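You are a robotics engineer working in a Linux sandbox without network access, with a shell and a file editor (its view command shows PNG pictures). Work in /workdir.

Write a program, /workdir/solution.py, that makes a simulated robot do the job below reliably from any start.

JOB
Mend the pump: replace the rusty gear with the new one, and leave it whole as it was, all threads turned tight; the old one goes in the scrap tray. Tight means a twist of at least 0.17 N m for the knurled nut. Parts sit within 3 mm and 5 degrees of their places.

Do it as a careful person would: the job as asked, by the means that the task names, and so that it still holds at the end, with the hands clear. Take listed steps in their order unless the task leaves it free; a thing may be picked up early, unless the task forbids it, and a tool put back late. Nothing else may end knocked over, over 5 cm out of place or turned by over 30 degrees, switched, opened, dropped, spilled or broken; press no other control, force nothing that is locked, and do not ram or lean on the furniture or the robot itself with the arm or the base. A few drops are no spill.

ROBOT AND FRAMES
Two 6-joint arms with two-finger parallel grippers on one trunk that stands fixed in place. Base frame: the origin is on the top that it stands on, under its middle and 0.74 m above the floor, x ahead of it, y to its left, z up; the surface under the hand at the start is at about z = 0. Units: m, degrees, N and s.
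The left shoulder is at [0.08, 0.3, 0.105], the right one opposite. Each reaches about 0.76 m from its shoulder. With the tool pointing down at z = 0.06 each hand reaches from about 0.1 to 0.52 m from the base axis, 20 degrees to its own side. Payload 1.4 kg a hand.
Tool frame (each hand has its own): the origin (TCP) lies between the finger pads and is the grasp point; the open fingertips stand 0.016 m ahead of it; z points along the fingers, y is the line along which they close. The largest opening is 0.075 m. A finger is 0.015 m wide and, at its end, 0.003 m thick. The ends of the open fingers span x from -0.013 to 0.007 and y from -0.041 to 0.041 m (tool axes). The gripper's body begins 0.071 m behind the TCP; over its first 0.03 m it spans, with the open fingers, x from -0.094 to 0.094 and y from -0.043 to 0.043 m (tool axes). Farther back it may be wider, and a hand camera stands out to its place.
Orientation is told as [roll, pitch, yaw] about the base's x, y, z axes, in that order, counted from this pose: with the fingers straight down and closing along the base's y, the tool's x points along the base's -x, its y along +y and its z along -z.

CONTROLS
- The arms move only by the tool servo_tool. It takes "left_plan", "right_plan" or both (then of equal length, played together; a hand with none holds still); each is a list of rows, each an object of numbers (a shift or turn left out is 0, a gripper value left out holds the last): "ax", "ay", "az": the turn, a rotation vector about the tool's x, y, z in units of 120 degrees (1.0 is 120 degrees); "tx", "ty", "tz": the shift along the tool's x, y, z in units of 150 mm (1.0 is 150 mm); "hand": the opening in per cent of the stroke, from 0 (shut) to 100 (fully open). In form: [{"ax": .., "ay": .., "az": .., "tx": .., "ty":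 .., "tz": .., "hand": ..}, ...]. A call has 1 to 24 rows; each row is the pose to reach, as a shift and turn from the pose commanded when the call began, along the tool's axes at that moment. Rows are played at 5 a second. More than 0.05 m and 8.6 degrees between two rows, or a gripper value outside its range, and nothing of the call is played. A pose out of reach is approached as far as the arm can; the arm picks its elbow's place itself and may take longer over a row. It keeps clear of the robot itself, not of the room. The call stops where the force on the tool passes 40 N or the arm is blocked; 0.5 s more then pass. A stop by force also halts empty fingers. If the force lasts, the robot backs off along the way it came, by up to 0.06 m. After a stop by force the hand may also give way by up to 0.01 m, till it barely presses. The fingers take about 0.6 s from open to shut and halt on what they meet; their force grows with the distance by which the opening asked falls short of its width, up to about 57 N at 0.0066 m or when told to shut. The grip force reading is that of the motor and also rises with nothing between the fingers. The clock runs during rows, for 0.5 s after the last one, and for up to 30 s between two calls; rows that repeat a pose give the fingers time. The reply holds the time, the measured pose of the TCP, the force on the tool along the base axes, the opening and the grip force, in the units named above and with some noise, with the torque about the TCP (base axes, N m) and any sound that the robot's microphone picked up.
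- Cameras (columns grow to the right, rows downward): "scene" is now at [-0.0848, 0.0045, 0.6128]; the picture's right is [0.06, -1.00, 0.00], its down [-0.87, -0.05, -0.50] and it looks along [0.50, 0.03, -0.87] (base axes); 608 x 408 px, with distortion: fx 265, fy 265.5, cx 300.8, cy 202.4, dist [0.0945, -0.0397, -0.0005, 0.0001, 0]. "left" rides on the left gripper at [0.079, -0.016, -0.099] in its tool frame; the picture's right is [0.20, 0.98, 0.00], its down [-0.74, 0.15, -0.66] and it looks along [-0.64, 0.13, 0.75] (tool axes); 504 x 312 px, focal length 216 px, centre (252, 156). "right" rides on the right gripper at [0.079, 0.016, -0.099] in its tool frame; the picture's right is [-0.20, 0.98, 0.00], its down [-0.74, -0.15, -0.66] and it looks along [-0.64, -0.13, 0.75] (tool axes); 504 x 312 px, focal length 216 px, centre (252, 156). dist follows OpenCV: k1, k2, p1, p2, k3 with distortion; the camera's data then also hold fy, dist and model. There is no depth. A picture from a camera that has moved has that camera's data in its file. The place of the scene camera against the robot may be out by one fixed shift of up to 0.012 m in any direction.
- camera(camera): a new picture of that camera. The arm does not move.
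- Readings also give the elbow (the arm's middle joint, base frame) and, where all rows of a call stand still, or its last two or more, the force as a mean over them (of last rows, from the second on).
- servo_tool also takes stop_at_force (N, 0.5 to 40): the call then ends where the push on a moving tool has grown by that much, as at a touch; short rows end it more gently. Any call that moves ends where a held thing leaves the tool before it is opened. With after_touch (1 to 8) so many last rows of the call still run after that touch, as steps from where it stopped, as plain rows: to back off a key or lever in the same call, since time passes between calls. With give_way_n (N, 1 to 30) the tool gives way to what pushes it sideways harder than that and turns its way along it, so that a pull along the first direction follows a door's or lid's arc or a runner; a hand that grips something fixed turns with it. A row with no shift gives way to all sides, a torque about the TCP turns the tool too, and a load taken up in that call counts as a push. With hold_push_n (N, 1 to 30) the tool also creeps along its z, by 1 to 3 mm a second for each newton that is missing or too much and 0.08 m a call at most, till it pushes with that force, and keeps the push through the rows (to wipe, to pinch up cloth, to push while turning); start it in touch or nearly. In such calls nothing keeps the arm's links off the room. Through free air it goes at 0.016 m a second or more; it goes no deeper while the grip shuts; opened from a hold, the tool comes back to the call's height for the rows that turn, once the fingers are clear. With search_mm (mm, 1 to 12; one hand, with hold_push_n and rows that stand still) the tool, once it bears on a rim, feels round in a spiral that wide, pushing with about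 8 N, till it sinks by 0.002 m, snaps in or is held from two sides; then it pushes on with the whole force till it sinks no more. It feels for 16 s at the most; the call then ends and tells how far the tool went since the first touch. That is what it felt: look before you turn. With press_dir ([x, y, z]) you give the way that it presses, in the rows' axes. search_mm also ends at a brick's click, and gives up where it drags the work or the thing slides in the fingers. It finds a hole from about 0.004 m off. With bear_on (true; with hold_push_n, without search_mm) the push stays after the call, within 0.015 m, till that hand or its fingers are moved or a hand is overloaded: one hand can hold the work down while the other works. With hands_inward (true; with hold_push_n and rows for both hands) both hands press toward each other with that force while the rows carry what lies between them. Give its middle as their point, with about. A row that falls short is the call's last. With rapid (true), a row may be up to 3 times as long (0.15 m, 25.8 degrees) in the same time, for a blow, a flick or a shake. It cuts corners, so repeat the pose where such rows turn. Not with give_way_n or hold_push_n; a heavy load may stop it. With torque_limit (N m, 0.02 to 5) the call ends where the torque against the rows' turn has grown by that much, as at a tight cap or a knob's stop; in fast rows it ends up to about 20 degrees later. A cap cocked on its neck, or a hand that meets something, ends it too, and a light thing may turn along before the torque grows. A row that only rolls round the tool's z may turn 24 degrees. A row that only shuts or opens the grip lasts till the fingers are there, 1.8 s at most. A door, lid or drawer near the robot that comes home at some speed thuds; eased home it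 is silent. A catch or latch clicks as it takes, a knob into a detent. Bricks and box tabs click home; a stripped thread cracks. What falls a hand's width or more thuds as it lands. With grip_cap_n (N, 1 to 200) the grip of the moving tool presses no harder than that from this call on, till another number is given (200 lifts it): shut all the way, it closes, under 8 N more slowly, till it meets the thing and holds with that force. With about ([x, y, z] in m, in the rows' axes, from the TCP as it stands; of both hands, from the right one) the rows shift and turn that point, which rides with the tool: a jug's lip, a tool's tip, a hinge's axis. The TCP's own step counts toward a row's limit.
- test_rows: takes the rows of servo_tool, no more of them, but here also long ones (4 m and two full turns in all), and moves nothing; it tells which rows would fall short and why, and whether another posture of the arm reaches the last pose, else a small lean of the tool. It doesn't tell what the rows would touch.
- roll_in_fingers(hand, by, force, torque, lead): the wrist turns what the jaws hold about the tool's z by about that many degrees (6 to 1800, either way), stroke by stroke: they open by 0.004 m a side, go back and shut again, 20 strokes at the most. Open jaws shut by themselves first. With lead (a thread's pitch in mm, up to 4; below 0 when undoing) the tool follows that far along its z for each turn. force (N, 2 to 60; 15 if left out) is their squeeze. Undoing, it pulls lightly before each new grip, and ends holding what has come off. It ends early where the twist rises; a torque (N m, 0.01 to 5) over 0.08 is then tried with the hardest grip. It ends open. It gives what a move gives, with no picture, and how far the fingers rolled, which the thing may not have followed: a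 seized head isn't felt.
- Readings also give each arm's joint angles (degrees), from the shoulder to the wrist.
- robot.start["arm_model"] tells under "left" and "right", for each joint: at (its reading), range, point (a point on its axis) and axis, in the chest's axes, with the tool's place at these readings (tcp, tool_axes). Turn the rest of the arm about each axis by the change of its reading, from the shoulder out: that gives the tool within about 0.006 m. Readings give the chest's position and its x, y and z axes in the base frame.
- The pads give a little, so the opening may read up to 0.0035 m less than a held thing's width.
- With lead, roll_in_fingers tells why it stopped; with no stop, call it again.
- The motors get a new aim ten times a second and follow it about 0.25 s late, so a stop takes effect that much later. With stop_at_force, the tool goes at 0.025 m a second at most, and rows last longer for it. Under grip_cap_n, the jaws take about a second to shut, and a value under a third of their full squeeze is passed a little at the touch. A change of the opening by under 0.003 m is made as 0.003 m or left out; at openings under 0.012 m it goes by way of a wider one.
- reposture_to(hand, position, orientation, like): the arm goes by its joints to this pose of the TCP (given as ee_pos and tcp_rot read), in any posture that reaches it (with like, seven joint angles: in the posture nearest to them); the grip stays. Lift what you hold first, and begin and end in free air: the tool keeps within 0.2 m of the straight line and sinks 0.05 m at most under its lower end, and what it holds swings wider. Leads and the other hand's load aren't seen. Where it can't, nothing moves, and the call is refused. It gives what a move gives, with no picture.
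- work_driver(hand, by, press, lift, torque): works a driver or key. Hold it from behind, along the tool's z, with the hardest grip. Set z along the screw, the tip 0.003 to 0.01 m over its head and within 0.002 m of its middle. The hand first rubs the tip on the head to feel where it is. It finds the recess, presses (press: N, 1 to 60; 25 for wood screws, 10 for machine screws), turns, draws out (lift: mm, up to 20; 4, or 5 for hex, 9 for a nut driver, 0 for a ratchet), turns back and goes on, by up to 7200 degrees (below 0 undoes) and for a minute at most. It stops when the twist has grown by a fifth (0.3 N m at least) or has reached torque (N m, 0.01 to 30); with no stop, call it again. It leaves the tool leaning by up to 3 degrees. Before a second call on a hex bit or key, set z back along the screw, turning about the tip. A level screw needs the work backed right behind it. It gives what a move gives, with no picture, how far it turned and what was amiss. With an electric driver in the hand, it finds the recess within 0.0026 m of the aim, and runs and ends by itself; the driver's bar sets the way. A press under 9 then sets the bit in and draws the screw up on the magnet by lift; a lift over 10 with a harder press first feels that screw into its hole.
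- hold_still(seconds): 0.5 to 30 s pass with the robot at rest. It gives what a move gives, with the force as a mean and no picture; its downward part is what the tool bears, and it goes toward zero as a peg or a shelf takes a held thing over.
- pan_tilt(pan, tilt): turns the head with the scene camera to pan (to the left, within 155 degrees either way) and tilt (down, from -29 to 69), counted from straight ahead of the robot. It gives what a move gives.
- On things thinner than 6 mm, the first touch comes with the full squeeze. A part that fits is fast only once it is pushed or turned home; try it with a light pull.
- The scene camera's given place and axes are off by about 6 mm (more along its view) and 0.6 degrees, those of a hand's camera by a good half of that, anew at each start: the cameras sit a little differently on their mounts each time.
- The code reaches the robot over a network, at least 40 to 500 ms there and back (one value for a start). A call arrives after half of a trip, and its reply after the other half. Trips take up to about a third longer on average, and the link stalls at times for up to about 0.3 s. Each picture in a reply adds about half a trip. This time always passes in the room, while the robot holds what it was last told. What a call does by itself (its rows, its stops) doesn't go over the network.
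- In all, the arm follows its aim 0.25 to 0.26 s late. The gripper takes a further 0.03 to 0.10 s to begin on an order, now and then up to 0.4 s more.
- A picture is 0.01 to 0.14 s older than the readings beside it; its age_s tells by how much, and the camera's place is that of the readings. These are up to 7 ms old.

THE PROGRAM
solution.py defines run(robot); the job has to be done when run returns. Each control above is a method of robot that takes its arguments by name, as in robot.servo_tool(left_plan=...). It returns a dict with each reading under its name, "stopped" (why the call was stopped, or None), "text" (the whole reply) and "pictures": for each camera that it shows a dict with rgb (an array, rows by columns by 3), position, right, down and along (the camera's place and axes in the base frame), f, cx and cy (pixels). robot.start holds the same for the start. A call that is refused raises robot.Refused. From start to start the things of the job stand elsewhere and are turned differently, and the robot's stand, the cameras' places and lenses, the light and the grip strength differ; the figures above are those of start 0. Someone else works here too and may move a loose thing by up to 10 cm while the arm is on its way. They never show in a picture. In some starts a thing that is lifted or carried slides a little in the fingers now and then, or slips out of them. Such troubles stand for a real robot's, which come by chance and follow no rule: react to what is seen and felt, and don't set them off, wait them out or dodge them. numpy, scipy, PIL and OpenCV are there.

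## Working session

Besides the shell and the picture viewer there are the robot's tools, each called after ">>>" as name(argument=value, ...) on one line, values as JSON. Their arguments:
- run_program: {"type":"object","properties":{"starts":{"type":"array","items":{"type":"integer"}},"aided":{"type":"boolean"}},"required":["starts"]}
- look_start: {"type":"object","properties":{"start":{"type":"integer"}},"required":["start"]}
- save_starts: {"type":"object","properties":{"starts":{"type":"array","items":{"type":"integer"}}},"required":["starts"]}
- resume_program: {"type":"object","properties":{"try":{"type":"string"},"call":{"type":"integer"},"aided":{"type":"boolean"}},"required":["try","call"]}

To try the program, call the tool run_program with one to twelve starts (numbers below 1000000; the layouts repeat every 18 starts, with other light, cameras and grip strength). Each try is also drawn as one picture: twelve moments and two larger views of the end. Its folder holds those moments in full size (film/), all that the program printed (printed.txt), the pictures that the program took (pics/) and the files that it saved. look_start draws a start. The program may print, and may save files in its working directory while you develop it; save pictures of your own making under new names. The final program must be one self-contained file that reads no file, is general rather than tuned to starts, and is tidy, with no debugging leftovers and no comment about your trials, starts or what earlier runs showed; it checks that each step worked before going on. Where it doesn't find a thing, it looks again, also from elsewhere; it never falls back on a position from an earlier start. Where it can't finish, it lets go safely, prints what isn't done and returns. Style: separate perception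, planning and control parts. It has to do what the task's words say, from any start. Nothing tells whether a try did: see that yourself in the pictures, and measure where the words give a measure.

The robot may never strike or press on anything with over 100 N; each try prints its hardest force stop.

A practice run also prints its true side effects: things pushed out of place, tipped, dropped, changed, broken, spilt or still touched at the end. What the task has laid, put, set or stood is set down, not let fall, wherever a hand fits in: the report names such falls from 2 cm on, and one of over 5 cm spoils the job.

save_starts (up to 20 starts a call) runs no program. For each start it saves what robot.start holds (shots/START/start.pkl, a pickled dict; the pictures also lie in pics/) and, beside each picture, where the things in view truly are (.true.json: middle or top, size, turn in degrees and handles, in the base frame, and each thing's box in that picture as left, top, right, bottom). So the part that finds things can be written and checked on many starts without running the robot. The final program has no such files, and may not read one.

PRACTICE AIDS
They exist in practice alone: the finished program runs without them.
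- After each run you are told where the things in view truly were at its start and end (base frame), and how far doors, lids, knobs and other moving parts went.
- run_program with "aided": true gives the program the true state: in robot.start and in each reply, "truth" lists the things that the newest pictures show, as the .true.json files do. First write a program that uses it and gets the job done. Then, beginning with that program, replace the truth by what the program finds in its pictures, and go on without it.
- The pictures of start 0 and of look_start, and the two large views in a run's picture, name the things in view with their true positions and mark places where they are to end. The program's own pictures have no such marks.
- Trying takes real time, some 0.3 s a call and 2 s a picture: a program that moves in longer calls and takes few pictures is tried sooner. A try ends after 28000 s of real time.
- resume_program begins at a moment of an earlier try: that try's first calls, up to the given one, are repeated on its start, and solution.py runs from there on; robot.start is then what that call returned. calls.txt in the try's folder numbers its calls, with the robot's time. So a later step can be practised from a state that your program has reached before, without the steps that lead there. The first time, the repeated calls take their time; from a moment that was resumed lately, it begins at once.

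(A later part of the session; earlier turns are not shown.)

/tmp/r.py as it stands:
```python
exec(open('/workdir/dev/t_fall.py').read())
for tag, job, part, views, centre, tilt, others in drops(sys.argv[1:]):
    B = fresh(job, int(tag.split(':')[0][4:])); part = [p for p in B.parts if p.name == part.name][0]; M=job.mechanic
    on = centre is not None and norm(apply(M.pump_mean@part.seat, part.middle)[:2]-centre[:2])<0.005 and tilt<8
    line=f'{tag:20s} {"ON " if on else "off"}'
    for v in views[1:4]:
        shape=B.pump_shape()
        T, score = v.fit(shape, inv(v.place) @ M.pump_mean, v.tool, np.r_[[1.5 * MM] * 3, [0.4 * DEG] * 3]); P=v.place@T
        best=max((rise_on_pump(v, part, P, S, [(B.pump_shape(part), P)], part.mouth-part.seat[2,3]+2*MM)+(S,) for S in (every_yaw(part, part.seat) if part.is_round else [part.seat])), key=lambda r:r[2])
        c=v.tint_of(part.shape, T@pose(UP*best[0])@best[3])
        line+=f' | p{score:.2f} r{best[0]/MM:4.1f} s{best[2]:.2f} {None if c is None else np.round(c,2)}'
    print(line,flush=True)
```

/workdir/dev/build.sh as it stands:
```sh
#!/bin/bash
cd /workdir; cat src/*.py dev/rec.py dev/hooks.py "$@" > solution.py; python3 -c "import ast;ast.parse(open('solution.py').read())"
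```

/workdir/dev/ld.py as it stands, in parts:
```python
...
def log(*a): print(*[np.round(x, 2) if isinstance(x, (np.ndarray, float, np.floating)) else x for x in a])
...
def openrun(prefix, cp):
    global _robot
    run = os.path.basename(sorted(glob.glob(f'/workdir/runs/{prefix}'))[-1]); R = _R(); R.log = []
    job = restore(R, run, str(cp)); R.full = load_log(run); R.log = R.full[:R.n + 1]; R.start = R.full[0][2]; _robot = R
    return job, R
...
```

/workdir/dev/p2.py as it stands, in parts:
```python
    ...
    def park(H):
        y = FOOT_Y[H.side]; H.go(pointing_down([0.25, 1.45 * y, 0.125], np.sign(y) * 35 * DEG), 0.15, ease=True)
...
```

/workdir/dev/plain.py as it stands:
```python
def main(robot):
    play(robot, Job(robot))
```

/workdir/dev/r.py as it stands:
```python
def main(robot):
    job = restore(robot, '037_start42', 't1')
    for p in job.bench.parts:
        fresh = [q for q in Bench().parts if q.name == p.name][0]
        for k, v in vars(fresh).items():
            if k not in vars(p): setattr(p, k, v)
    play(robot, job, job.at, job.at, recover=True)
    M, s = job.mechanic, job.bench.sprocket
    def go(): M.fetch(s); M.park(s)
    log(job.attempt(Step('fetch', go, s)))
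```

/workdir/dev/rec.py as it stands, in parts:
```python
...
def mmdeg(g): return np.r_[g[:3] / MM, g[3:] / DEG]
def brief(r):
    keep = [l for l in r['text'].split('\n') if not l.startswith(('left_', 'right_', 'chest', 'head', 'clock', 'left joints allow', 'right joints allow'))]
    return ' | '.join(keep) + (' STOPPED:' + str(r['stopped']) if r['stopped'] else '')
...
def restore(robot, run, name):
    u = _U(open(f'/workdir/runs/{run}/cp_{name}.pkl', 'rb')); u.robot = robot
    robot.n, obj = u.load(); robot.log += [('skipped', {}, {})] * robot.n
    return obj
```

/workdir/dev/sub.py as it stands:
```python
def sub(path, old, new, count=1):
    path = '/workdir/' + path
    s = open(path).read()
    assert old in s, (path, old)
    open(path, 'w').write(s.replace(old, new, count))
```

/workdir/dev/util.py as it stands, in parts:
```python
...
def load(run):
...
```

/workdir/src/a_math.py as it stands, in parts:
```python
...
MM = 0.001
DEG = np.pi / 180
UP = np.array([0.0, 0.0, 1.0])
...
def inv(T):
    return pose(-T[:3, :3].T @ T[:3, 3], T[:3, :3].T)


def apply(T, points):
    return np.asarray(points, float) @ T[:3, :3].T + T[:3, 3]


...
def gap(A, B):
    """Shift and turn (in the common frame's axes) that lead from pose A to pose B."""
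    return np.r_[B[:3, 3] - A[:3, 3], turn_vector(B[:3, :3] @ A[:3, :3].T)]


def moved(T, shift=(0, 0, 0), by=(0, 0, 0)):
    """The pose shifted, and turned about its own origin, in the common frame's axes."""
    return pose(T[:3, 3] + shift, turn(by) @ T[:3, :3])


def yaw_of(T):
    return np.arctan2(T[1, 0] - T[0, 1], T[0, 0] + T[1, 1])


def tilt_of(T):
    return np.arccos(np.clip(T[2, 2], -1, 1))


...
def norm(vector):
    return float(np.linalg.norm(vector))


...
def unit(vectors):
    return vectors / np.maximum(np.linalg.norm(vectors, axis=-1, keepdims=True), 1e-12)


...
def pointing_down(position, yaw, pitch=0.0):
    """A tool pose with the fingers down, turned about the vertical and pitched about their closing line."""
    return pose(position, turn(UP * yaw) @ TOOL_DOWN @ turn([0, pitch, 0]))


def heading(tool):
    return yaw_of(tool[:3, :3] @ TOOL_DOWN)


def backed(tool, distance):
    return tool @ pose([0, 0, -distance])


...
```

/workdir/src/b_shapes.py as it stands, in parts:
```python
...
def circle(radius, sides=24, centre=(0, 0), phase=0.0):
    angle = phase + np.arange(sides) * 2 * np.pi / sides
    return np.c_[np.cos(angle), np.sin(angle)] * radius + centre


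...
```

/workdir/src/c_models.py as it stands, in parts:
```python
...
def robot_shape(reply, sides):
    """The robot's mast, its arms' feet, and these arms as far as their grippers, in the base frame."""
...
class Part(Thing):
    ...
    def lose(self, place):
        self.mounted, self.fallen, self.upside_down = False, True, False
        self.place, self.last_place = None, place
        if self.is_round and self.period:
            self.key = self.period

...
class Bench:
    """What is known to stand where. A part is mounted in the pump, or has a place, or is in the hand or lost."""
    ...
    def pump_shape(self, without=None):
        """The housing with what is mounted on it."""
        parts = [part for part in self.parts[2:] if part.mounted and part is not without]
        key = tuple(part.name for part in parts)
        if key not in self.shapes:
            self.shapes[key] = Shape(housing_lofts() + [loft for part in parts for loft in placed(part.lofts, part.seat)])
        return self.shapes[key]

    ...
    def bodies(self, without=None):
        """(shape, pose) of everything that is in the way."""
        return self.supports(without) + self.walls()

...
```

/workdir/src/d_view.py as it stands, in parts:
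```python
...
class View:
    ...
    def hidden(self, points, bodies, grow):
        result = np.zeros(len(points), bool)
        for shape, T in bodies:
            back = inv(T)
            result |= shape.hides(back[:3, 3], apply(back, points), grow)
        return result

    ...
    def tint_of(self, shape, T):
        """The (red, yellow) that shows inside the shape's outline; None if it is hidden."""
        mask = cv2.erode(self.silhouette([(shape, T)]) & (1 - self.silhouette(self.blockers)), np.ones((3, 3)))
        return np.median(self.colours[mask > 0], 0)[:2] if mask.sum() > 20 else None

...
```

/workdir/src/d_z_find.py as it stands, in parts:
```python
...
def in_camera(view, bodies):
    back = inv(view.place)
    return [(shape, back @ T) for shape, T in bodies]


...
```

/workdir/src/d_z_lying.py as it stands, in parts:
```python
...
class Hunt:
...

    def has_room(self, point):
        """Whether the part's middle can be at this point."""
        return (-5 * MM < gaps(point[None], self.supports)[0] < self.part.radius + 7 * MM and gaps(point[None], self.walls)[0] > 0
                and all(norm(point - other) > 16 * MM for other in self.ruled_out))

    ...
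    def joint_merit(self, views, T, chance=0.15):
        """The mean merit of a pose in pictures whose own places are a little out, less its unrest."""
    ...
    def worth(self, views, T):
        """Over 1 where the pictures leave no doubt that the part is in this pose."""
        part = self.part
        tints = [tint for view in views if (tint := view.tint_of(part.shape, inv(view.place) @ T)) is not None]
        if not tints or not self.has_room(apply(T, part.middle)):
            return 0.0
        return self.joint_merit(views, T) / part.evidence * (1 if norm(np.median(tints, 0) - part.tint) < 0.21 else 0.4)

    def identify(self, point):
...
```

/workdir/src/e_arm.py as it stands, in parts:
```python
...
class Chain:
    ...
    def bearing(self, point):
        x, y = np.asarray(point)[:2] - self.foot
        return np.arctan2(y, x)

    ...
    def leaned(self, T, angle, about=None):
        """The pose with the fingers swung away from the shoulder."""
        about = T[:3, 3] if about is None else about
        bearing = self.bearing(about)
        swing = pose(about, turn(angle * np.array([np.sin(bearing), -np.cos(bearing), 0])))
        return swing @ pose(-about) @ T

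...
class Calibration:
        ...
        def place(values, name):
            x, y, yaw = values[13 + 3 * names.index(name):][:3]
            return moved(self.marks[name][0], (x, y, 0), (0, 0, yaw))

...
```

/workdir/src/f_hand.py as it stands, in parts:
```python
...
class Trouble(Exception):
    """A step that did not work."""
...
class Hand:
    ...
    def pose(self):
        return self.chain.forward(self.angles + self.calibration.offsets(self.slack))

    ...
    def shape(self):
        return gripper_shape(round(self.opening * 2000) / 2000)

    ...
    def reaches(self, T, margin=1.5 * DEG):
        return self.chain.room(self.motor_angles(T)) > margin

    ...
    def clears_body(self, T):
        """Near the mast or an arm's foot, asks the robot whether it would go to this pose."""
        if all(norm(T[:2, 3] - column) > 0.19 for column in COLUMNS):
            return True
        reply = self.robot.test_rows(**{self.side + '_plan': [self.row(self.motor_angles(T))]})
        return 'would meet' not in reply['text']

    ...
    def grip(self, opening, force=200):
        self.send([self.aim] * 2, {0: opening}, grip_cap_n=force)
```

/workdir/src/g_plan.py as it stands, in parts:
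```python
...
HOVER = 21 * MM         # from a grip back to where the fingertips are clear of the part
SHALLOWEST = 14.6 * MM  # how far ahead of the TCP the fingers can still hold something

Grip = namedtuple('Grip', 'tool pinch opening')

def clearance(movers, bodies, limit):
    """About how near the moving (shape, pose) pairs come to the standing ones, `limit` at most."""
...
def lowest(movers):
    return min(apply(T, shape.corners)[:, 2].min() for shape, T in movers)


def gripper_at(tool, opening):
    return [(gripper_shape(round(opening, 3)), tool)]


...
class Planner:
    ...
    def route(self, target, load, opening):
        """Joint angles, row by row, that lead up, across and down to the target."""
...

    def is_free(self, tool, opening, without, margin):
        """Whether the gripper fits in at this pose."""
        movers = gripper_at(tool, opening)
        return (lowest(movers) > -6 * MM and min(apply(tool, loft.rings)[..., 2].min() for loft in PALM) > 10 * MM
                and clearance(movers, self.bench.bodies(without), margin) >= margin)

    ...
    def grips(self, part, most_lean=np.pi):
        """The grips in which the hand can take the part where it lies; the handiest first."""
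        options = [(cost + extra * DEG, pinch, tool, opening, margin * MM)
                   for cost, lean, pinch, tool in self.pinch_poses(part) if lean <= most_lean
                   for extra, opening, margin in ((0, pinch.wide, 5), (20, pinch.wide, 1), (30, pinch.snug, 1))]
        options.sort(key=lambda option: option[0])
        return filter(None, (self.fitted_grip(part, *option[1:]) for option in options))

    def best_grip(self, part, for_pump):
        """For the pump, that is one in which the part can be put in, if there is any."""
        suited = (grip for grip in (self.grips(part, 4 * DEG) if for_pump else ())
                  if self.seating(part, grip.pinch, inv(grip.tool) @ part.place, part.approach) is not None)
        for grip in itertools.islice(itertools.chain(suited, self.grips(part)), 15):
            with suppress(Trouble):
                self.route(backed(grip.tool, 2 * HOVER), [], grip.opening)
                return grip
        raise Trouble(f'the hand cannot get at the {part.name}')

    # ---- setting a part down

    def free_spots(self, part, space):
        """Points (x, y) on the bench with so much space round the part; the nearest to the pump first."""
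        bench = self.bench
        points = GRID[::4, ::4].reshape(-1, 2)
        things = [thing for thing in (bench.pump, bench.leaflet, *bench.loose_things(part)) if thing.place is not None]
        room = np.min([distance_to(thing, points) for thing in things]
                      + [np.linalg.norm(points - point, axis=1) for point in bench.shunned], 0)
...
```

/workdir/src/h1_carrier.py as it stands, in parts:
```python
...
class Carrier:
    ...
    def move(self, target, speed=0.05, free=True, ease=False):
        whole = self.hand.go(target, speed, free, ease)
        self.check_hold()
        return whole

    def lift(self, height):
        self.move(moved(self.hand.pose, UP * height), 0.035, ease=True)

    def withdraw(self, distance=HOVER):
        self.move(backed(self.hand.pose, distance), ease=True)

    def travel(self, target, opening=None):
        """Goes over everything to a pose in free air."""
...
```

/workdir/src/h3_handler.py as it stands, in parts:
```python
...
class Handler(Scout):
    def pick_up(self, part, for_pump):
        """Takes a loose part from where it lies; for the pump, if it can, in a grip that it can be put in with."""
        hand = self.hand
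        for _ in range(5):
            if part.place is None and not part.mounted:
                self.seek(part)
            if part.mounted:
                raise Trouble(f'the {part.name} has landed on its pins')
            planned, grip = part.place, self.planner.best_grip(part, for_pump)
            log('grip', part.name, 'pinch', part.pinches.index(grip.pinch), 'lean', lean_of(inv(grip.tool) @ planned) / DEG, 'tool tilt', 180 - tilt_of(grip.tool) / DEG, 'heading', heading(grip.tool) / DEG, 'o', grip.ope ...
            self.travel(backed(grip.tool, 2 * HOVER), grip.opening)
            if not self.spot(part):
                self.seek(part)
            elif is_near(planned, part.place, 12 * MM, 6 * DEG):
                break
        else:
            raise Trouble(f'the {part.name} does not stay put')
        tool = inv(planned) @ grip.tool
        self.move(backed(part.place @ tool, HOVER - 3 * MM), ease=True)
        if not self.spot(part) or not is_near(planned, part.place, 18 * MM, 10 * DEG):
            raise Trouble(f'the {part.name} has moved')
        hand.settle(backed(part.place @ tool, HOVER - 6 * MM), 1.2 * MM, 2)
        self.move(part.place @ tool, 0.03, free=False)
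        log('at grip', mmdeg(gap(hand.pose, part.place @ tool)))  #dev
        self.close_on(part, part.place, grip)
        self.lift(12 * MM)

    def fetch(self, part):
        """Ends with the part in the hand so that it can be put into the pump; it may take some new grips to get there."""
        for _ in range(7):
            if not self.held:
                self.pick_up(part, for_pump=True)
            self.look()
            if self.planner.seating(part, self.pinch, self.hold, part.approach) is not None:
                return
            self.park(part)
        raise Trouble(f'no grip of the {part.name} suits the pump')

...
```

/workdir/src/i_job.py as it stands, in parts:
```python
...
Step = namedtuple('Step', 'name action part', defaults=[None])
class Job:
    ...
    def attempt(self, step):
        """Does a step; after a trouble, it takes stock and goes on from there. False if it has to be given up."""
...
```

View /tmp/a.png

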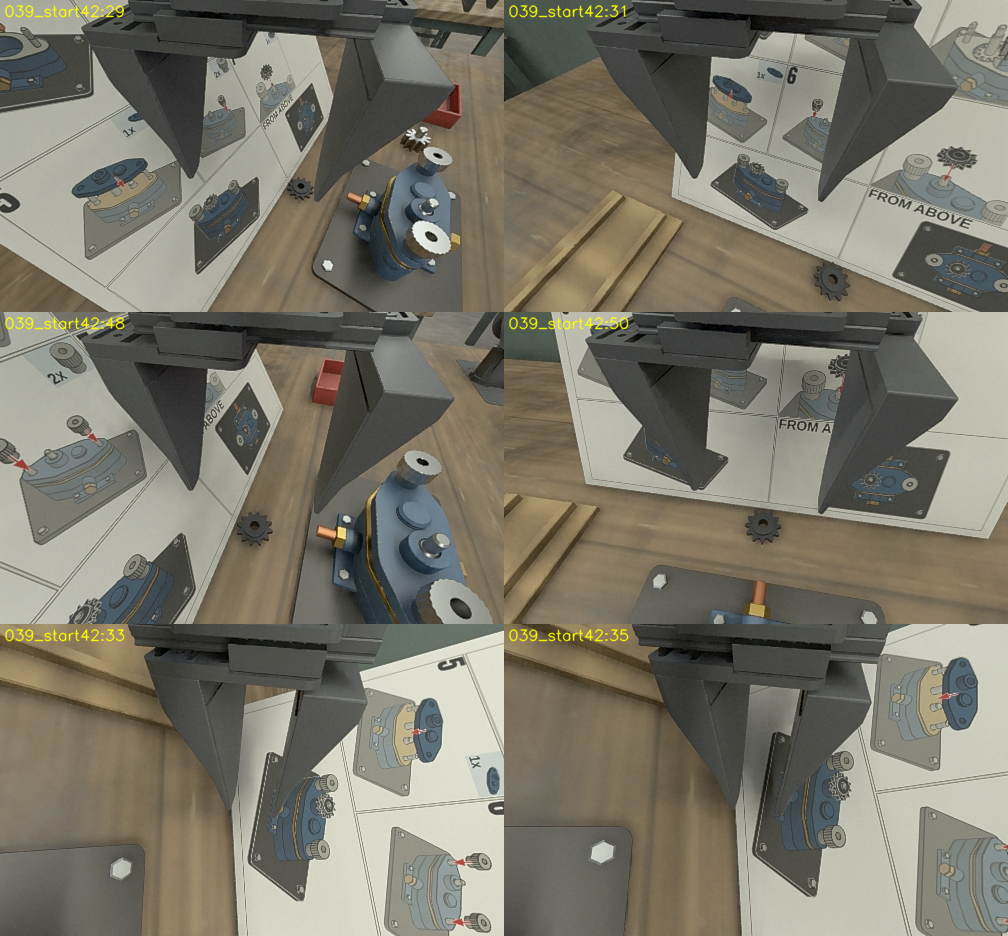

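```bash
cd /workdir && cat dev/sub.py dev/why.py dev/ld.py | head -90; ls runs/035_start62/*.pkl runs/036_start62/*.pkl runs/030_start22/*.pkl
```

```text
def sub(path, old, new, count=1):
    path = '/workdir/' + path
    s = open(path).read()
    assert old in s, (path, old)
    open(path, 'w').write(s.replace(old, new, count))
exec(open('/workdir/dev/ld.py').read())
def why(job, part):
    M = job.mechanic; P = M.planner; hand = M.hand; B = M.bench; c = Counter()
    names = {id(t.shape): t.name for t in (B.tray, B.rest, B.leaflet, *B.parts)}
    for cost, lean, pinch, tool in P.pinch_poses(part):
        opening, margin = pinch.snug, 1 * MM
        bottom = lowest([(part.shape, part.place)]); floor = (bottom if bottom < 5 * MM else 0) + 0.3 * MM
        deepest = max(pinch.depth, (floor - lowest(gripper_at(tool, opening))) / -tool[2, 2])
        k = part.pinches.index(pinch)
        if deepest > SHALLOWEST: c[k, 'too shallow'] += 1; continue
        if not hand.reaches(backed(tool, deepest), 3 * DEG): c[k, 'reach'] += 1; continue
        T = backed(tool, SHALLOWEST)
        if not clearance(gripper_at(T, pinch.width + 4 * MM), [(part.shape, part.place)], 1 * MM) > 0: c[k, 'self'] += 1; continue
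        hit = [names.get(id(b[0]), 'pump/robot') for b in B.bodies(part) if clearance(gripper_at(moved(T, UP * margin), opening), [b], margin) < margin]
        c[k, ' '.join(hit) or 'way in / body / ok'] += 1
    print(part.name, part.place[:3, 3] / MM, yaw_of(part.place) / DEG, tilt_of(part.place) / DEG, 'leaflet', B.leaflet.place[:2, 3] / MM)
    for t in B.loose_things(part): print('  ', t.name, np.round(t.place[:3, 3] / MM), round(tilt_of(t.place) / DEG))
    for k in sorted(c): print('   ', k, c[k])
if len(sys.argv) > 2:
    job, R = openrun(sys.argv[1], sys.argv[2]); R.next = {'text': ''}
    why(job, [p for p in job.bench.parts if sys.argv[3] in p.name][0])
import os,sys,glob,pickle
_cwd=os.getcwd(); os.chdir('/tmp')
__name__='__ld__'
exec(compile(open('/workdir/solution.py').read(),'solution','exec'))
os.chdir(_cwd)
_src=open('/workdir/dev/vis.py').read(); exec(_src[_src.index('def draw'):_src.index('def read_pose')])
def log(*a): print(*[np.round(x, 2) if isinstance(x, (np.ndarray, float, np.floating)) else x for x in a])
def load_log(run):
    out = []
    for a, b, r in pickle.load(open(f'/workdir/runs/{run}/log.pkl', 'rb')):
        if a == 'note': continue
        for p in (r.get('pictures') or {}).values():
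            if isinstance(p['rgb'], bytes): p['rgb'] = cv2.imdecode(np.frombuffer(p['rgb'], 'u1'), cv2.IMREAD_UNCHANGED)
        out.append((a, b, r))
    return out
class Diverged(BaseException): pass
class _R:
    """Replays a log."""
    class Refused(Exception): pass
    next = None; stop = 10 ** 9
    def __getattr__(s, name):
        def g(**kw):
            if s.next is not None: return s.next
            s.n += 1
            if s.n > s.stop or s.n >= len(s.full) or s.full[s.n][0] != name: raise Diverged(f'{s.n} {name}')
            s.log = s.full[:s.n + 1]; return s.full[s.n][2]
        return g
def checkpoint(*a): pass
def openrun(prefix, cp):
    global _robot
    run = os.path.basename(sorted(glob.glob(f'/workdir/runs/{prefix}'))[-1]); R = _R(); R.log = []
    job = restore(R, run, str(cp)); R.full = load_log(run); R.log = R.full[:R.n + 1]; R.start = R.full[0][2]; _robot = R
    return job, R
def view_at(job, R, n):
    H = job.mechanic.hand
    for e in R.full[max(0, n - 6):n]:
        if H.side + '_ee_pos' in e[2]: H.take(e[2])
    R.next = R.full[n][2]; v = H.look(); R.next = None; return v
runs/030_start22/cp_1.pkl
runs/030_start22/cp_10.pkl
runs/030_start22/cp_11.pkl
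runs/030_start22/cp_12.pkl
runs/030_start22/cp_2.pkl
runs/030_start22/cp_3.pkl
runs/030_start22/cp_4.pkl
runs/030_start22/cp_5.pkl
runs/030_start22/cp_6.pkl
runs/030_start22/cp_7.pkl
runs/030_start22/cp_8.pkl
runs/030_start22/cp_9.pkl
runs/030_start22/cp_t1.pkl
runs/030_start22/cp_t2.pkl
runs/030_start22/cp_t3.pkl
runs/030_start22/cp_t4.pkl
runs/030_start22/cp_t5.pkl
runs/030_start22/cp_t6.pkl
runs/030_start22/cp_t7.pkl
runs/030_start22/cp_t8.pkl
runs/030_start22/log.pkl
runs/035_start62/cp_5.pkl
runs/035_start62/cp_t2.pkl
runs/035_start62/cp_t3.pkl
runs/035_start62/cp_t4.pkl
runs/035_start62/cp_t5.pkl
runs/035_start62/cp_t6.pkl
runs/035_start62/log.pkl
runs/036_start62/cp_t4.pkl
runs/036_start62/cp_t5.pkl
runs/036_start62/cp_t6.pkl
runs/036_start62/cp_t7.pkl
runs/036_start62/log.pkl
```

```bash
cd /workdir && cp -r src /tmp/src_before_rake && python3 - <<'E'
import sys; sys.path.insert(0,'dev')
from sub import sub
sub('src/g_plan.py','''        """For the pump, that is one in which the part can be put in, if there is any."""''','''        """For the pump, that is one in which the part can be put in, if there is any. None if there is no grip at all."""''')
sub('src/g_plan.py','''        for grip in itertools.islice(itertools.chain(suited, self.grips(part)), 15):
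            with suppress(Trouble):
                self.route(backed(grip.tool, 2 * HOVER), [], grip.opening)
                return grip
        raise Trouble(f'the hand cannot get at the {part.name}')
''','''        grips = itertools.islice(itertools.chain(suited, self.grips(part)), 15)
        return next((grip for grip in grips if self.has_route(backed(grip.tool, 2 * HOVER), grip.opening)), None)

    def ways_out(self, part):
        """Level shifts that take a part farther from what stands round it; the best first."""
        def room(shift):
            return clearance([(part.shape, moved(part.place, shift))], self.bench.bodies(part), 0.05)

        now = room(np.zeros(3))
        shifts = [np.r_[way, 0] * length for way in circle(1, 24) for length in (0.03, 0.06, 0.09, 0.12)]
        shifts = [shift for shift in shifts if room(shift) > now + 8 * MM
                  and all(room(share * shift) > min(now, 0) - 1 * MM for share in (0.15, 0.3, 0.5, 0.75))]
        return sorted(shifts, key=lambda shift: 0.15 * norm(shift) - room(shift))

    def raking(self, part):
        """The tool's poses, first and last, in which the shut fingertips stand on a part and draw it into the open."""
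        hand, skin = self.hand, apply(part.place, part.shape.skin)
        middle = apply(part.place, part.middle)
        top = np.r_[middle[:2], skin[np.argsort(np.linalg.norm((skin - middle)[:, :2], axis=1))[:30], 2].max()]
        tools = [backed(hand.chain.leaned(pointing_down(top, hand.chain.bearing(top) + turned * DEG), lean * DEG), 16 * MM)
                 for lean in (0, 15, -15, 30, -30, 45, -45, -60) for turned in (0, 90, -90, 45, -45, 135, -135)]

        def will_do(T):
            return hand.reaches(T, 3 * DEG) and self.is_free(T, 0, part, 3 * MM)

        tools = [T for T in tools if will_do(T) and will_do(backed(T, HOVER)) and hand.clears_body(T)]
        for shift, T in itertools.product(self.ways_out(part)[:12], tools):
            if all(will_do(moved(T, share * shift)) for share in (1, 0.66, 0.33)) and self.has_route(backed(T, HOVER), 0):
                return T, moved(T, shift)
        raise Trouble(f'the hand cannot get at the {part.name}')
''')
sub('src/g_plan.py','''    def is_free(self, tool, opening, without, margin):''','''    def has_route(self, target, opening):
        with suppress(Trouble):
            return bool(self.route(target, [], opening))
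        return False

    def is_free(self, tool, opening, without, margin):''')
sub('src/h3_handler.py','''            planned, grip = part.place, self.planner.best_grip(part, for_pump)
''','''            planned, grip = part.place, self.planner.best_grip(part, for_pump)
            if grip is None:
                self.rake(part)
                continue
''')
sub('src/h3_handler.py','''    def fetch(self, part):''','''    def rake(self, part):
        """Draws a part that lies too close to something to be gripped into the open."""
        first, last = self.planner.raking(part)
        log('rake', part.name, first[:3, 3] / MM, (last - first)[:3, 3] / MM, 'tool tilt', 180 - tilt_of(first) / DEG, 'heading', heading(first) / DEG)  #dev
        self.travel(backed(first, HOVER), 0)
        self.move(first, 0.03, free=False)
        part.lose(moved(part.place, (last - first)[:3, 3]))
        for tool in (first, last):
            self.move(moved(tool, -UP * 6 * MM), 0.03, free=False)
            log('   raking', mmdeg(gap(tool, self.hand.pose)), self.hand.force, brief(self.hand.reply))  #dev
        self.lift(HOVER)

    def fetch(self, part):''')
sub('src/d_z_lying.py','''        """Over 1 where the pictures leave no doubt that the part is in this pose."""
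        part = self.part
        tints = [tint for view in views if (tint := view.tint_of(part.shape, inv(view.place) @ T)) is not None]
        if not tints or not self.has_room(apply(T, part.middle)):
            return 0.0
        return self.joint_merit(views, T) / part.evidence * (1 if norm(np.median(tints, 0) - part.tint) < 0.21 else 0.4)
''','''        """Over 1 where the pictures leave no doubt that the part is in this pose. The drawings on the leaflet have many
        edges that fit by chance."""
        part, middle = self.part, apply(T, self.part.middle)
        tints = [tint for view in views if (tint := view.tint_of(part.shape, inv(view.place) @ T)) is not None]
        if not tints or not self.has_room(middle):
            return 0.0
        chance = 0.3 if all(self.is_before_leaflet(view, middle) for view in views) else 0.15
        return self.joint_merit(views, T, chance) / part.evidence * (1 if norm(np.median(tints, 0) - part.tint) < 0.21 else 0.4)
''')
sub('src/d_z_lying.py','''    def has_room(self, point):''','''    def is_before_leaflet(self, view, point):
        leaflet, eye = self.bench.leaflet, view.place[:3, 3]
        behind = apply(inv(view.place), [point + 0.3 * (point - eye)])
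        return leaflet.place is not None and view.hidden(behind, in_camera(view, [(leaflet.shape, leaflet.place)]), 0)[0]

    def has_room(self, point):''')
E
dev/build.sh dev/plain.py; cat > /tmp/t.py <<'E'
exec(open('/workdir/dev/ld.py').read())
import time
for run, cp, name in (('039_start42','t4','sprocket'),('036_start62','t5','first nut'),('030_start22','t6','nut')):
    try: job, R = openrun(run, cp)
    except Exception as e: print(run, e); continue
    R.next = {'text': ''}
    M = job.mechanic
    job.bench.robot = [(robot_shape(M.idle.reply, [M.idle.side]), np.eye(4))]
    for p in job.bench.parts:
        if name in p.name and p.place is not None and p.fallen:
            print(run, p.name, p.place[:3,3]/MM, tilt_of(p.place)/DEG)
            t=time.time(); print([np.round(s/MM) for s in M.planner.ways_out(p)[:8]], time.time()-t)
            try:
                a,b = M.planner.raking(p); print(a[:3,3]/MM, (b-a)[:3,3]/MM, 180-tilt_of(a)/DEG, heading(a)/DEG, time.time()-t)
            except Trouble as e: print(e, time.time()-t)
E
OMP_NUM_THREADS=1 python3 /tmp/t.py
```

```text
039_start42 sprocket [401.63860017 154.5275658   -0.97533154] 0.0
[array([-15.,  26.,   0.]), array([-15., -26.,   0.]), array([-21.,  21.,   0.]), array([-21., -21.,   0.]), array([-16.,  58.,   0.]), array([-16., -58.,   0.]), array([-31., 116.,   0.]), array([-23.,  87.,   0.])] 0.13889837265014648
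the hand cannot get at the sprocket 0.4556596279144287
036_start62 first nut [128.29650745 273.0692595    7.88256953] 76.03441057070526
[array([60.,  0.,  0.]), array([58., 16.,  0.]), array([52., 30.,  0.]), array([ 52., -30.,   0.]), array([ 58., -16.,   0.]), array([ 42., -42.,   0.]), array([78., 45.,  0.]), array([64., 64.,  0.])] 0.2916378974914551
[125.66472404 261.15233578  40.28076605] [60.  0.  0.] 15.0 -30.673416617587172 0.8052036762237549
```

```bash
cd /workdir && cat > /tmp/t.py <<'E'
exec(open('/workdir/dev/ld.py').read())
job, R = openrun('039_start42','t4'); R.next = {'text': ''}
M = job.mechanic; B = job.bench; P = M.planner; hand = M.hand; part = B.sprocket
print(B.leaflet.place[:3,3]/MM, yaw_of(B.leaflet.place)/DEG, B.pump.place[:3,3]/MM)
top = np.r_[part.place[:2,3], 0.009]
for lean in (0, 8, 15, 22, 30, 45):
    for turned in (0, 90, -90, 45, -45, 135, -135, 180, 115, -65):
        T = backed(hand.chain.leaned(pointing_down(top, hand.chain.bearing(top) + turned * DEG), lean * DEG), 16 * MM)
        g = gripper_at(T, 0)
        print(lean, turned, hand.reaches(T, 3*DEG), 'pump', round(clearance(g, [(B.pump_shape(), B.pump.place)], 0.03)/MM), 'leaflet', round(clearance(g, [(B.leaflet.shape, B.leaflet.place)], 0.03)/MM))
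E
OMP_NUM_THREADS=1 python3 /tmp/t.py
```

```text
[419.         151.30453889   0.        ] 0.0 [286.02707376 148.56004174   0.        ]
0 0 True pump 23 leaflet -48
0 90 True pump 27 leaflet -36
0 -90 True pump 4 leaflet -7
0 45 True pump 23 leaflet -47
0 -45 True pump 27 leaflet -35
0 135 False pump 10 leaflet -7
0 -135 False pump 3 leaflet -30
0 180 False pump 12 leaflet -30
0 115 True pump 27 leaflet -8
0 -65 True pump 27 leaflet -11
8 0 True pump 8 leaflet -32
8 90 True pump 17 leaflet -22
8 -90 True pump -5 leaflet 7
8 45 True pump 9 leaflet -31
8 -45 True pump 17 leaflet -18
8 135 False pump 2 leaflet 6
8 -135 False pump -5 leaflet -13
8 180 False pump 1 leaflet -13
8 115 True pump 15 leaflet 5
8 -65 True pump 16 leaflet 5
15 0 True pump -5 leaflet -19
15 90 True pump 9 leaflet -10
15 -90 True pump -9 leaflet 12
15 45 True pump -3 leaflet -16
15 -45 True pump 8 leaflet -3
15 135 False pump -6 leaflet 13
15 -135 False pump -13 leaflet 2
15 180 False pump -10 leaflet 3
15 115 True pump 7 leaflet 14
15 -65 True pump 7 leaflet 14
22 0 True pump -5 leaflet -5
22 90 True pump 2 leaflet 2
22 -90 True pump -9 leaflet 13
22 45 True pump -5 leaflet 0
22 -45 True pump 1 leaflet 12
22 135 False pump -14 leaflet 14
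22 -135 False pump -20 leaflet 13
22 180 False pump -21 leaflet 13
22 115 True pump -1 leaflet 13
22 -65 True pump -1 leaflet 13
30 0 True pump -5 leaflet 11
30 90 True pump -7 leaflet 15
30 -90 True pump -17 leaflet 14
30 45 True pump -4 leaflet 16
30 -45 True pump -7 leaflet 14
30 135 False pump -19 leaflet 14
30 -135 False pump -23 leaflet 14
30 180 False pump -23 leaflet 14
30 115 True pump -12 leaflet 14
30 -65 True pump -10 leaflet 14
45 0 True pump -16 leaflet 16
45 90 True pump -16 leaflet 17
45 -90 True pump -23 leaflet 15
45 45 True pump -17 leaflet 16
45 -45 True pump -17 leaflet 15
45 135 False pump -23 leaflet 15
45 -135 False pump -23 leaflet 15
45 180 False pump -23 leaflet 16
45 115 True pump -23 leaflet 16
45 -65 True pump -21 leaflet 15
```

```bash
cd /workdir && python3 - <<'E'
import sys; sys.path.insert(0,'dev')
from sub import sub
sub('src/g_plan.py','''        tools = [backed(hand.chain.leaned(pointing_down(top, hand.chain.bearing(top) + turned * DEG), lean * DEG), 16 * MM)
                 for lean in (0, 15, -15, 30, -30, 45, -45, -60) for turned in (0, 90, -90, 45, -45, 135, -135)]

        def will_do(T):
            return hand.reaches(T, 3 * DEG) and self.is_free(T, 0, part, 3 * MM)

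        tools = [T for T in tools if will_do(T) and will_do(backed(T, HOVER)) and hand.clears_body(T)]
        for shift, T in itertools.product(self.ways_out(part)[:12], tools):
            if all(will_do(moved(T, share * shift)) for share in (1, 0.66, 0.33)) and self.has_route(backed(T, HOVER), 0):
                return T, moved(T, shift)
''','''        tools = [backed(hand.chain.leaned(pointing_down(top, yaw * DEG), lean * DEG), 16 * MM)
                 for lean in sorted(range(-54, 55, 6), key=abs) for yaw in range(0, 360, 15)]

        def will_do(T):
            return hand.reaches(T, 3 * DEG) and self.is_free(T, 0, part, 5 * MM)

        tools = [T for T in tools if will_do(T) and will_do(backed(T, HOVER))]
        for shift, T in itertools.product(self.ways_out(part)[:16], tools[:20]):
            if (all(will_do(moved(T, share * shift)) for share in (1, 0.66, 0.33)) and hand.clears_body(T)
                    and self.has_route(backed(T, HOVER), 0)):
                return T, moved(T, shift)
''')
E
dev/build.sh dev/plain.py; cat > /tmp/t.py <<'E'
exec(open('/workdir/dev/ld.py').read())
import time
for run, cp, name in (('039_start42','t4','sprocket'),('036_start62','t5','first nut')):
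    job, R = openrun(run, cp)
    R.next = {'text': ''}
    M = job.mechanic
    job.bench.robot = [(robot_shape(M.idle.reply, [M.idle.side]), np.eye(4))]
    for p in job.bench.parts:
        if name in p.name and p.place is not None and p.fallen:
            print(run, p.name, p.place[:3,3]/MM, tilt_of(p.place)/DEG)
            t=time.time()
            try:
                a,b = M.planner.raking(p); print(a[:3,3]/MM, (b-a)[:3,3]/MM, 180-tilt_of(a)/DEG, heading(a)/DEG, time.time()-t)
                for s in M.planner.ways_out(p)[:10]:
                    old = p.place; p.place = moved(old, s); t=time.time(); g = M.planner.best_grip(p, False); p.place = old
                    print(np.round(s/MM), g is not None, round(time.time()-t,1))
            except Trouble as e: print(e, time.time()-t)
E
OMP_NUM_THREADS=1 python3 /tmp/t.py
```

```text
039_start42 sprocket [401.63860017 154.5275658   -0.97533154] 0.0
[398.57793016 155.83082344  24.87503007] [-31.05828541 115.91109915   0.        ] 11.999999999999972 90.0 1.5734024047851562
[-15.  26.   0.] True 0.3
[-15. -26.   0.] True 0.4
[-21.  21.   0.] True 0.8
[-21. -21.   0.] True 0.8
[-16.  58.   0.] True 0.4
[-16. -58.   0.] True 0.2
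[-31. 116.   0.] True 0.2
[-23.  87.   0.] True 0.6
[-23. -87.   0.] True 0.6
[ -31. -116.    0.] True 0.2
036_start62 first nut [128.29650745 273.0692595    7.88256953] 76.03441057070526
[126.35551934 260.74260492  40.04285709] [60.  0.  0.] 17.99999999999997 0.0 2.1129093170166016
[60.  0.  0.] True 0.1
[58. 16.  0.] True 0.1
[52. 30.  0.] True 0.3
[ 52. -30.   0.] True 0.1
[ 58. -16.   0.] True 0.1
[ 42. -42.   0.] True 0.1
[78. 45.  0.] True 0.1
[64. 64.  0.] True 0.3
[45. 78.  0.] True 0.4
[ 87. -23.   0.] True 0.1
```

```bash
cd /workdir && dev/build.sh dev/r.py; grep -n CHECKPOINT runs/036_start62/log.txt
```

```text
2:124 CHECKPOINT t4 call 124
4:166 CHECKPOINT t5 call 166
6:208 CHECKPOINT t6 call 208
8:250 CHECKPOINT t7 call 250
```

>>> resume_program(try="037_start42", call=21, aided=true)

```text
start 42: the program ran to its end; ended at 450 s after 168 calls; force stops 0; side effects: none; picture: runs/040_start42/film.png
truly, at the start (base frame, m): new gear middle [0.287, -0.022, 0.018], turned -128.0 degrees; brass wear plate middle [0.29, 0.15, 0.049], turned -90.0 degrees; pump cover middle [0.29, 0.15, 0.062], turned -90.0 degrees; knurled nut middle [0.29, 0.2, 0.073], turned -90.0 degrees; knurled nut middle [0.29, 0.1, 0.073], turned -90.0 degrees; drive sprocket middle [0.29, 0.165, 0.079], turned -90.0 degrees; scrap tray top [0.31, -0.16, 0.004], turned -90.0 degrees; ribbed rest middle [0.32, 0.385, 0.009], turned -90.0 degrees; leaflet middle [0.519, 0.154, 0.133], turned -90.0 degrees; scrap tray middle [0.31, -0.16, 0.015], turned -90.0 degrees
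truly, at the end (base frame, m): new gear middle [0.287, -0.022, 0.018], turned -128.0 degrees; brass wear plate middle [0.29, 0.15, 0.049], turned -90.0 degrees; pump cover middle [0.29, 0.15, 0.062], turned -90.0 degrees; knurled nut middle [0.29, 0.1, 0.073], turned -90.0 degrees; drive sprocket middle [0.181, 0.129, 0.006], turned -15.0 degrees; scrap tray top [0.31, -0.16, 0.004], turned -90.0 degrees; ribbed rest middle [0.32, 0.385, 0.009], turned -90.0 degrees; scrap tray middle [0.31, -0.16, 0.015], turned -90.0 degrees; leaflet middle [0.519, 0.154, 0.133], turned -90.0 degrees
Trying to take off the sprocket: resumed.
DONE
Trying to fetch: the sprocket does not stay put.
```

```bash
cd /workdir && cut -c1-230 runs/040_start42/log.txt | grep -v 'hunt view\|travelled'
```

```text
21 ===== 3 take off the sprocket clock 36.5 cpu 1
21 TROUBLE 2 take off the sprocket | resumed | once
21 CHECKPOINT t2 call 21
27    lead 0 1.56 [418.47 241.65  23.62] 46.03
31    CLOSE sprocket 0.43 [420.09 242.47  22.18] 47.08 76.44
31    lead 0 1.1 [401.87 155.01   5.35] 2.14
35    CLOSE sprocket 1.68 [401.75 154.48   3.79] 2.0 5.72
35 CHECKPOINT 4 call 35
35 DONE 70.9
35 rake sprocket [398.87 155.81  24.55] [-15.53  57.96   0.  ] tool tilt 12.0 heading 90.0
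38    raking [-0.48  0.16  1.79  0.03 -0.13 -0.65] [2.1 1.2 8.4] 
39    raking [-0.03 -0.84 -6.93  0.07 -0.08 -0.17] [ 3.9 -1.  -0.6] 
45    lead 0 1.44 [400.73 157.07   5.12] 0.99
49    CLOSE sprocket 1.51 [401.18 156.89   4.45] 1.98 -54.31
49 rake sprocket [398.24 158.05  25.2 ] [-15.53  57.96   0.  ] tool tilt 12.0 heading 90.0
52    raking [-0.8   0.06  1.24 -0.2  -0.08  0.08] [-0.4  0.8  7.6] 
53    raking [ 0.52  0.81 -7.16 -0.1   0.    0.19] [ 4.4 -1.6 -0.3] 
59    lead 0 1.49 [399.96 162.67   4.89] 0.44
63    CLOSE sprocket 1.63 [400.38 162.57   4.23] 1.44 -115.29
63 rake sprocket [397.4  163.73  24.98] [-31.06 115.91   0.  ] tool tilt 12.0 heading 90.0
66    raking [-0.52 -0.16  1.38 -0.21 -0.3   0.05] [-0.8  2.8  7.2] 
67    raking [-3.28 -0.41 -6.75  0.2   0.11 -0.18] [1.2 0.4 0.9] 
72    lead 0 0.75 [415.39 237.6   20.72] 59.93
76    CLOSE sprocket 0.22 [412.35 239.72  12.44] 77.5 113.16
76    lead 0 0.7 [418.04 181.55  16.03] 60.44
80    CLOSE sprocket 0.25 [413.54 189.79   8.31] 65.5 123.67
80    lead 0 0.37 [286.99 211.64  62.44] 24.07
80    lead 0 0.37 [286.71 206.04  55.13] 25.87
86    lead 1 1.77 [399.84 163.4    4.3 ] 0.7
90    CLOSE sprocket 1.58 [399.81 163.4    4.55] 0.94 4.66
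90 rake sprocket [396.81 164.63  25.3 ] [-31.06 115.91   0.  ] tool tilt 12.0 heading 90.0
93    raking [ 0.16 -0.38  0.93 -0.41 -0.01 -0.06] [ 0.9 -1.5  8.5] 
94    raking [-0.88  0.57 -6.37  0.19  0.15 -0.03] [ 3.8 -1.6 -0.7] 
99    lead 0 1.4 [408.77 171.88  18.52] 61.69
103    CLOSE sprocket 1.79 [399.82 166.48   3.55] 0.91 -116.48
103 rake sprocket [396.73 167.62  24.3 ] [-31.06 115.91   0.  ] tool tilt 12.0 heading 90.0
106    raking [-0.47  0.56  2.01  0.05 -0.1  -0.28] [-1.1  1.   7.5] 
107    raking [-0.88 -0.26 -5.24 -0.    0.14 -0.04] [ 3.9 -0.5  0.1] 
108 TROUBLE 3 fetch | the sprocket does not stay put | go > fetch > pick_up
108 CHECKPOINT t3 call 108
114    lead 0 1.18 [410.19 194.32  16.13] 61.92
118    CLOSE sprocket 0.3 [418.31 214.66  11.3 ] 74.05 94.9
118    lead 0 0.38 [411.39 225.34  13.48] 61.85
118    lead 0 0.35 [286.89 205.13  54.49] 23.15
118    lead 0 0.31 [287.   211.68  61.88] 25.38
124    lead 1 1.81 [399.2  167.99   4.52] 0.57
128    CLOSE sprocket 1.59 [399.31 167.92   4.35] 0.87 -116.68
128 rake sprocket [396.29 169.12  25.1 ] [-31.06 115.91   0.  ] tool tilt 12.0 heading 90.0
131    raking [-1.17  0.81  1.45  0.02  0.07 -0.1 ] [-1.4  2.5  7.5] 
132    raking [-1.73 -0.61 -7.04  0.15  0.16 -0.14] [ 4.  -1.3  1.3] 
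137    lead 0 1.4 [409.33 176.24  17.81] 61.92
141    CLOSE sprocket 0.32 [416.75 167.47  18.09] 62.07 107.08
141    lead 0 0.44 [411.29 224.58  13.28] 61.75
141    lead 0 0.3 [280.79 224.08  58.34] 44.61
141    lead 0 0.11 [286.85 218.02  37.76] 84.14
147    lead 1 2.07 [398.15 170.81   4.07] 0.53
151    CLOSE sprocket 1.64 [398.   170.91   4.23] 0.97 -56.46
151 grip sprocket pinch 0 lean 33.0 tool tilt 33.0 heading -56.46 o 43.5
153    spot sprocket fallen 0.48 [397.02 170.68  -0.32   3.31   0.81] [-1.06 -0.22  0.55 -0.52 -0.63 -0.22] T:(402,172,0 y124 t0)
155    spot sprocket fallen 0.47 [396.27 171.06  -0.01   3.47   0.6 ] [-0.75  0.38  0.32 -0.35 -0.49  0.15] T:(402,172,0 y124 t0)
155    settled [-0.49 -0.68 -1.35 -0.22 -0.01 -0.03] 0
156 at grip [ 0.59 -0.08 -1.51 -0.15 -0.08  0.02]
157 closed on sprocket 32.8 56.3
159    in hand sprocket 0.5 [ 0.14 -0.08 -0.06  0.02  0.12 -0.13] 0.5 [ 0.59 -0.14 -0.67  0.05  0.4  -0.18]
159    held at [107.48  22.17  11.01] 0.75 hold [ 3.24 -0.08 19.68] T:(399,172,10 y123 t1)
160 parking sprocket [152.  -6.   0.] tilt 0.0 lean 33.02
163    in hand sprocket 0.53 [ 0.09 -0.11  0.02  0.04  0.42 -0.1 ] 0.53 [ 0.14 -0.14 -0.01  0.05  0.65 -0.08]
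163    held at [-135.16 -153.28   29.18] 0.61 hold [ 3.2  -0.12 19.76] T:(155,-3,25 y17 t1)
166 lowered [ 1.38 -0.4   3.02 -0.08 -0.26 -0.1 ] [ 2.1 -2.3  6.2] -3.5
170    spot sprocket  0.5 [ 155.31   -4.07    4.65 -105.01    0.04] [ 2.11  1.72  1.19  0.    0.04 -1.47] T:(159,-2,0 y17 t0)
171 grip sprocket pinch 0 lean 0.0 tool tilt 0.0 heading -75.01 o 49.5
173    spot sprocket  0.48 [ 153.34   -7.02    3.98 -103.02    0.03] [-1.97 -2.95 -0.68 -0.01  0.03  1.99] T:(159,-2,0 y17 t0)
175    spot sprocket  0.49 [ 152.87   -6.78    3.62 -102.69    0.04] [-0.47  0.24 -0.35 -0.02  0.03  0.33] T:(159,-2,0 y17 t0)
176    settled [ 0.9   0.42 -0.71  0.22 -0.2   0.09] 1
177 at grip [-0.75  0.36  0.02  0.14  0.06 -0.19]
178 closed on sprocket 33.0 56.0
180    in hand sprocket 0.5 [ 0.31 -0.02  0.08  0.09 -1.06  0.1 ] 0.51 [-0.26  0.06  0.66  0.15 -2.45  0.15]
180    held at [-133.65 -154.51   13.57] 0.96 hold [ 0.98 -0.01 16.37] T:(160,-3,9 y17 t0)
180 parking sprocket [176. 126.   0.] tilt 0.0 lean 0.88
182    in hand sprocket 0.54 [ 0.24 -0.03  0.06  0.05 -1.1   0.12] 0.57 [-0.29  0.02  0.58  0.06 -2.87  0.24]
182    held at [-109.09  -22.93   30.72] 0.23 hold [ 0.91 -0.03 16.35] T:(182,128,28 y-15 t1)
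185 lowered [-0.48 -0.79  2.18 -0.14 -0.02 -0.14] [-1.7 -0.4  8. ] -3.5
189    spot sprocket  0.47 [ 174.9   124.99    2.32 -135.55    0.01] [-0.54 -0.24 -0.13 -0.   -0.01 -0.7 ] T:(181,129,0 y-15 t0)
189 True
```

```bash
cd /workdir && python3 - <<'E'
import sys,re; sys.path.insert(0,'dev')
from sub import sub
s=open('src/g_plan.py').read()
a=s.index('    def ways_out(self, part):'); b=s.index('    # ---- setting a part down')
s=s[:a]+'''    def ways_out(self, part):
        """Level shifts along which a part can slide to where there is a grip for it; the shortest first."""
        place, bodies = part.place, self.bench.bodies(part)

        def room(shift):
            return clearance([(part.shape, moved(place, shift))], bodies, 0.0)

        def has_grip(shift):
            part.place = moved(place, shift)
            grip, part.place = next(self.grips(part), None), place
            return grip is not None

        for length, way in itertools.product((0.05, 0.09, 0.13), circle(1, 24)):
            shift = np.r_[way, 0] * length
            if all(room(share * shift) > room(0) - 2 * MM for share in np.linspace(0.1, 1, 7)) and has_grip(0.7 * shift):
                yield shift

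    def shoving(self, part):
        """The tool's first and last pose for pushing a part out of a nook with the fingertips."""
        hand, skin, middle = self.hand, apply(part.place, part.shape.skin), apply(part.place, part.middle)

        def will_do(T, without):
            return hand.reaches(T, 3 * DEG) and self.is_free(T, FORK, without, 3 * MM)

        for shift in self.ways_out(part):
            way = unit(shift)
            behind = middle + way * (((skin - middle) @ way).min() - 13 * MM)
            for lean, yaw in itertools.product(sorted(range(-54, 55, 6), key=abs), range(0, 360, 15)):
                first = backed(hand.chain.leaned(pointing_down(behind, yaw * DEG), lean * DEG), 16 * MM)
                first = moved(first, UP * (0.75 * skin[:, 2].min() + 0.25 * middle[2] - lowest(gripper_at(first, FORK))))
                if (will_do(first, None) and will_do(backed(first, HOVER), None)
                        and all(will_do(moved(first, share * shift), part) for share in (1, 0.75, 0.5, 0.25))
                        and self.has_route(backed(first, HOVER), FORK) and hand.clears_body(first)):
                    return first, moved(first, shift)
        raise Trouble(f'the hand cannot get at the {part.name}')

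'''+s[b:]
s=s.replace('''SHALLOWEST = 14.6 * MM  # how far ahead of the TCP the fingers can still hold something
''','''SHALLOWEST = 14.6 * MM  # how far ahead of the TCP the fingers can still hold something
FORK = 12 * MM          # the opening with which the fingertips push a part
''')
open('src/g_plan.py','w').write(s)
s=open('src/h3_handler.py').read()
a=s.index('    def rake(self, part):'); b=s.index('    def fetch(self, part):')
s=s[:a]+'''    def shove(self, part):
        """Pushes a part that lies too close to something to be gripped into the open."""
        first, last = self.planner.shoving(part)
        log('shove', part.name, first[:3, 3] / MM, (last - first)[:3, 3] / MM, 'tool tilt', 180 - tilt_of(first) / DEG, 'heading', heading(first) / DEG)  #dev
        self.travel(backed(first, HOVER), FORK)
        self.move(first, 0.03, free=False)
        part.lose(moved(part.place, (last - first)[:3, 3]))
        self.move(last, 0.03, free=False)
        log('   shoved', mmdeg(gap(last, self.hand.pose)), self.hand.force, brief(self.hand.reply))  #dev
        self.withdraw()

'''+s[b:]
s=s.replace('self.rake(part)','self.shove(part)')
open('src/h3_handler.py','w').write(s)
E
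dev/build.sh dev/plain.py; cat > /tmp/t.py <<'E'
exec(open('/workdir/dev/ld.py').read())
import time
for run, cp, name in (('039_start42','t4','sprocket'),('036_start62','t5','first nut')):
    job, R = openrun(run, cp)
    R.next = {'text': ''}
    M = job.mechanic
    job.bench.robot = [(robot_shape(M.idle.reply, [M.idle.side]), np.eye(4))]
    for p in job.bench.parts:
        if name in p.name and p.place is not None and p.fallen:
            print(run, p.name, p.place[:3,3]/MM, tilt_of(p.place)/DEG)
            t=time.time()
            try:
                a,b = M.planner.shoving(p); print(a[:3,3]/MM, (b-a)[:3,3]/MM, 180-tilt_of(a)/DEG, heading(a)/DEG, time.time()-t)
            except Trouble as e: print(e, time.time()-t)
E
OMP_NUM_THREADS=1 python3 /tmp/t.py
```

```text
039_start42 sprocket [401.63860017 154.5275658   -0.97533154] 0.0
[398.6786571  126.28702809  17.91959281] [ 0. 50.  0.] 11.999999999999972 90.0 2.4675393104553223
036_start62 first nut [128.29650745 273.0692595    7.88256953] 76.03441057070526
[106.72251023 236.69826692  19.96901007] [35.35533906 35.35533906  0.        ] 30.0 -135.0 5.904224634170532
```

```bash
cd /workdir && cat > dev/r.py <<'E'
def main(robot):
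    global _robot
    left = robot.start['left_ee_pos']
    run, cp, name = ('039_start42', 't4', 'sprocket') if left[0] > 0.25 else ('036_start62', 't4', 'first nut')
    job = restore(robot, run, cp); _robot = robot
    for p in job.bench.parts:
        fresh = [q for q in Bench().parts if q.name == p.name][0]
        for k, v in vars(fresh).items():
            if k not in vars(p): setattr(p, k, v)
    M, s = job.mechanic, [p for p in job.bench.parts if p.name == name][0]
    job.bench.robot = [(robot_shape(M.idle.reply, [M.idle.side]), np.eye(4))]
    def go(): M.fetch(s); M.park(s)
    log(run, job.attempt(Step('fetch', go, s)))
E
dev/build.sh dev/r.py; python3 - <<'E'
import pickle
for run,n in (('039_start42',50),('036_start62',124)):
    L=[e for e in pickle.load(open(f'/workdir/runs/{run}/log.pkl','rb')) if e[0]!='note']
    print(run, L[n][0], L[n][2].get('left_ee_pos'), L[n-1][2].get('left_ee_pos'))
E
head -3 runs/039_start42/calls.txt; sed -n 48,53p runs/039_start42/calls.txt | cut -c1-150; tail -3 runs/036_start62/calls.txt | cut -c1-150; wc -l runs/036_start62/calls.txt runs/035_start62/calls.txt; grep CHECKP runs/035_start62/log.txt
```

```text
039_start42 camera None [0.3864, 0.1551, 0.1074]
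036_start62 test_rows None None
1 4.1 s servo_tool
2 6.6 s servo_tool
3 6.8 s camera
48 97.4 s camera
49 101.9 s servo_tool
50 102.0 s camera
51 107.2 s servo_tool
52 108.7 s servo_tool
53 112.8 s servo_tool
248 223.4 s test_rows
249 223.5 s test_rows
250 223.7 s test_rows
 250 runs/036_start62/calls.txt
  93 runs/035_start62/calls.txt
 343 total
64 CHECKPOINT t2 call 64
83 CHECKPOINT 5 call 83
84 CHECKPOINT t3 call 84
87 CHECKPOINT t4 call 87
90 CHECKPOINT t5 call 90
93 CHECKPOINT t6 call 93
```

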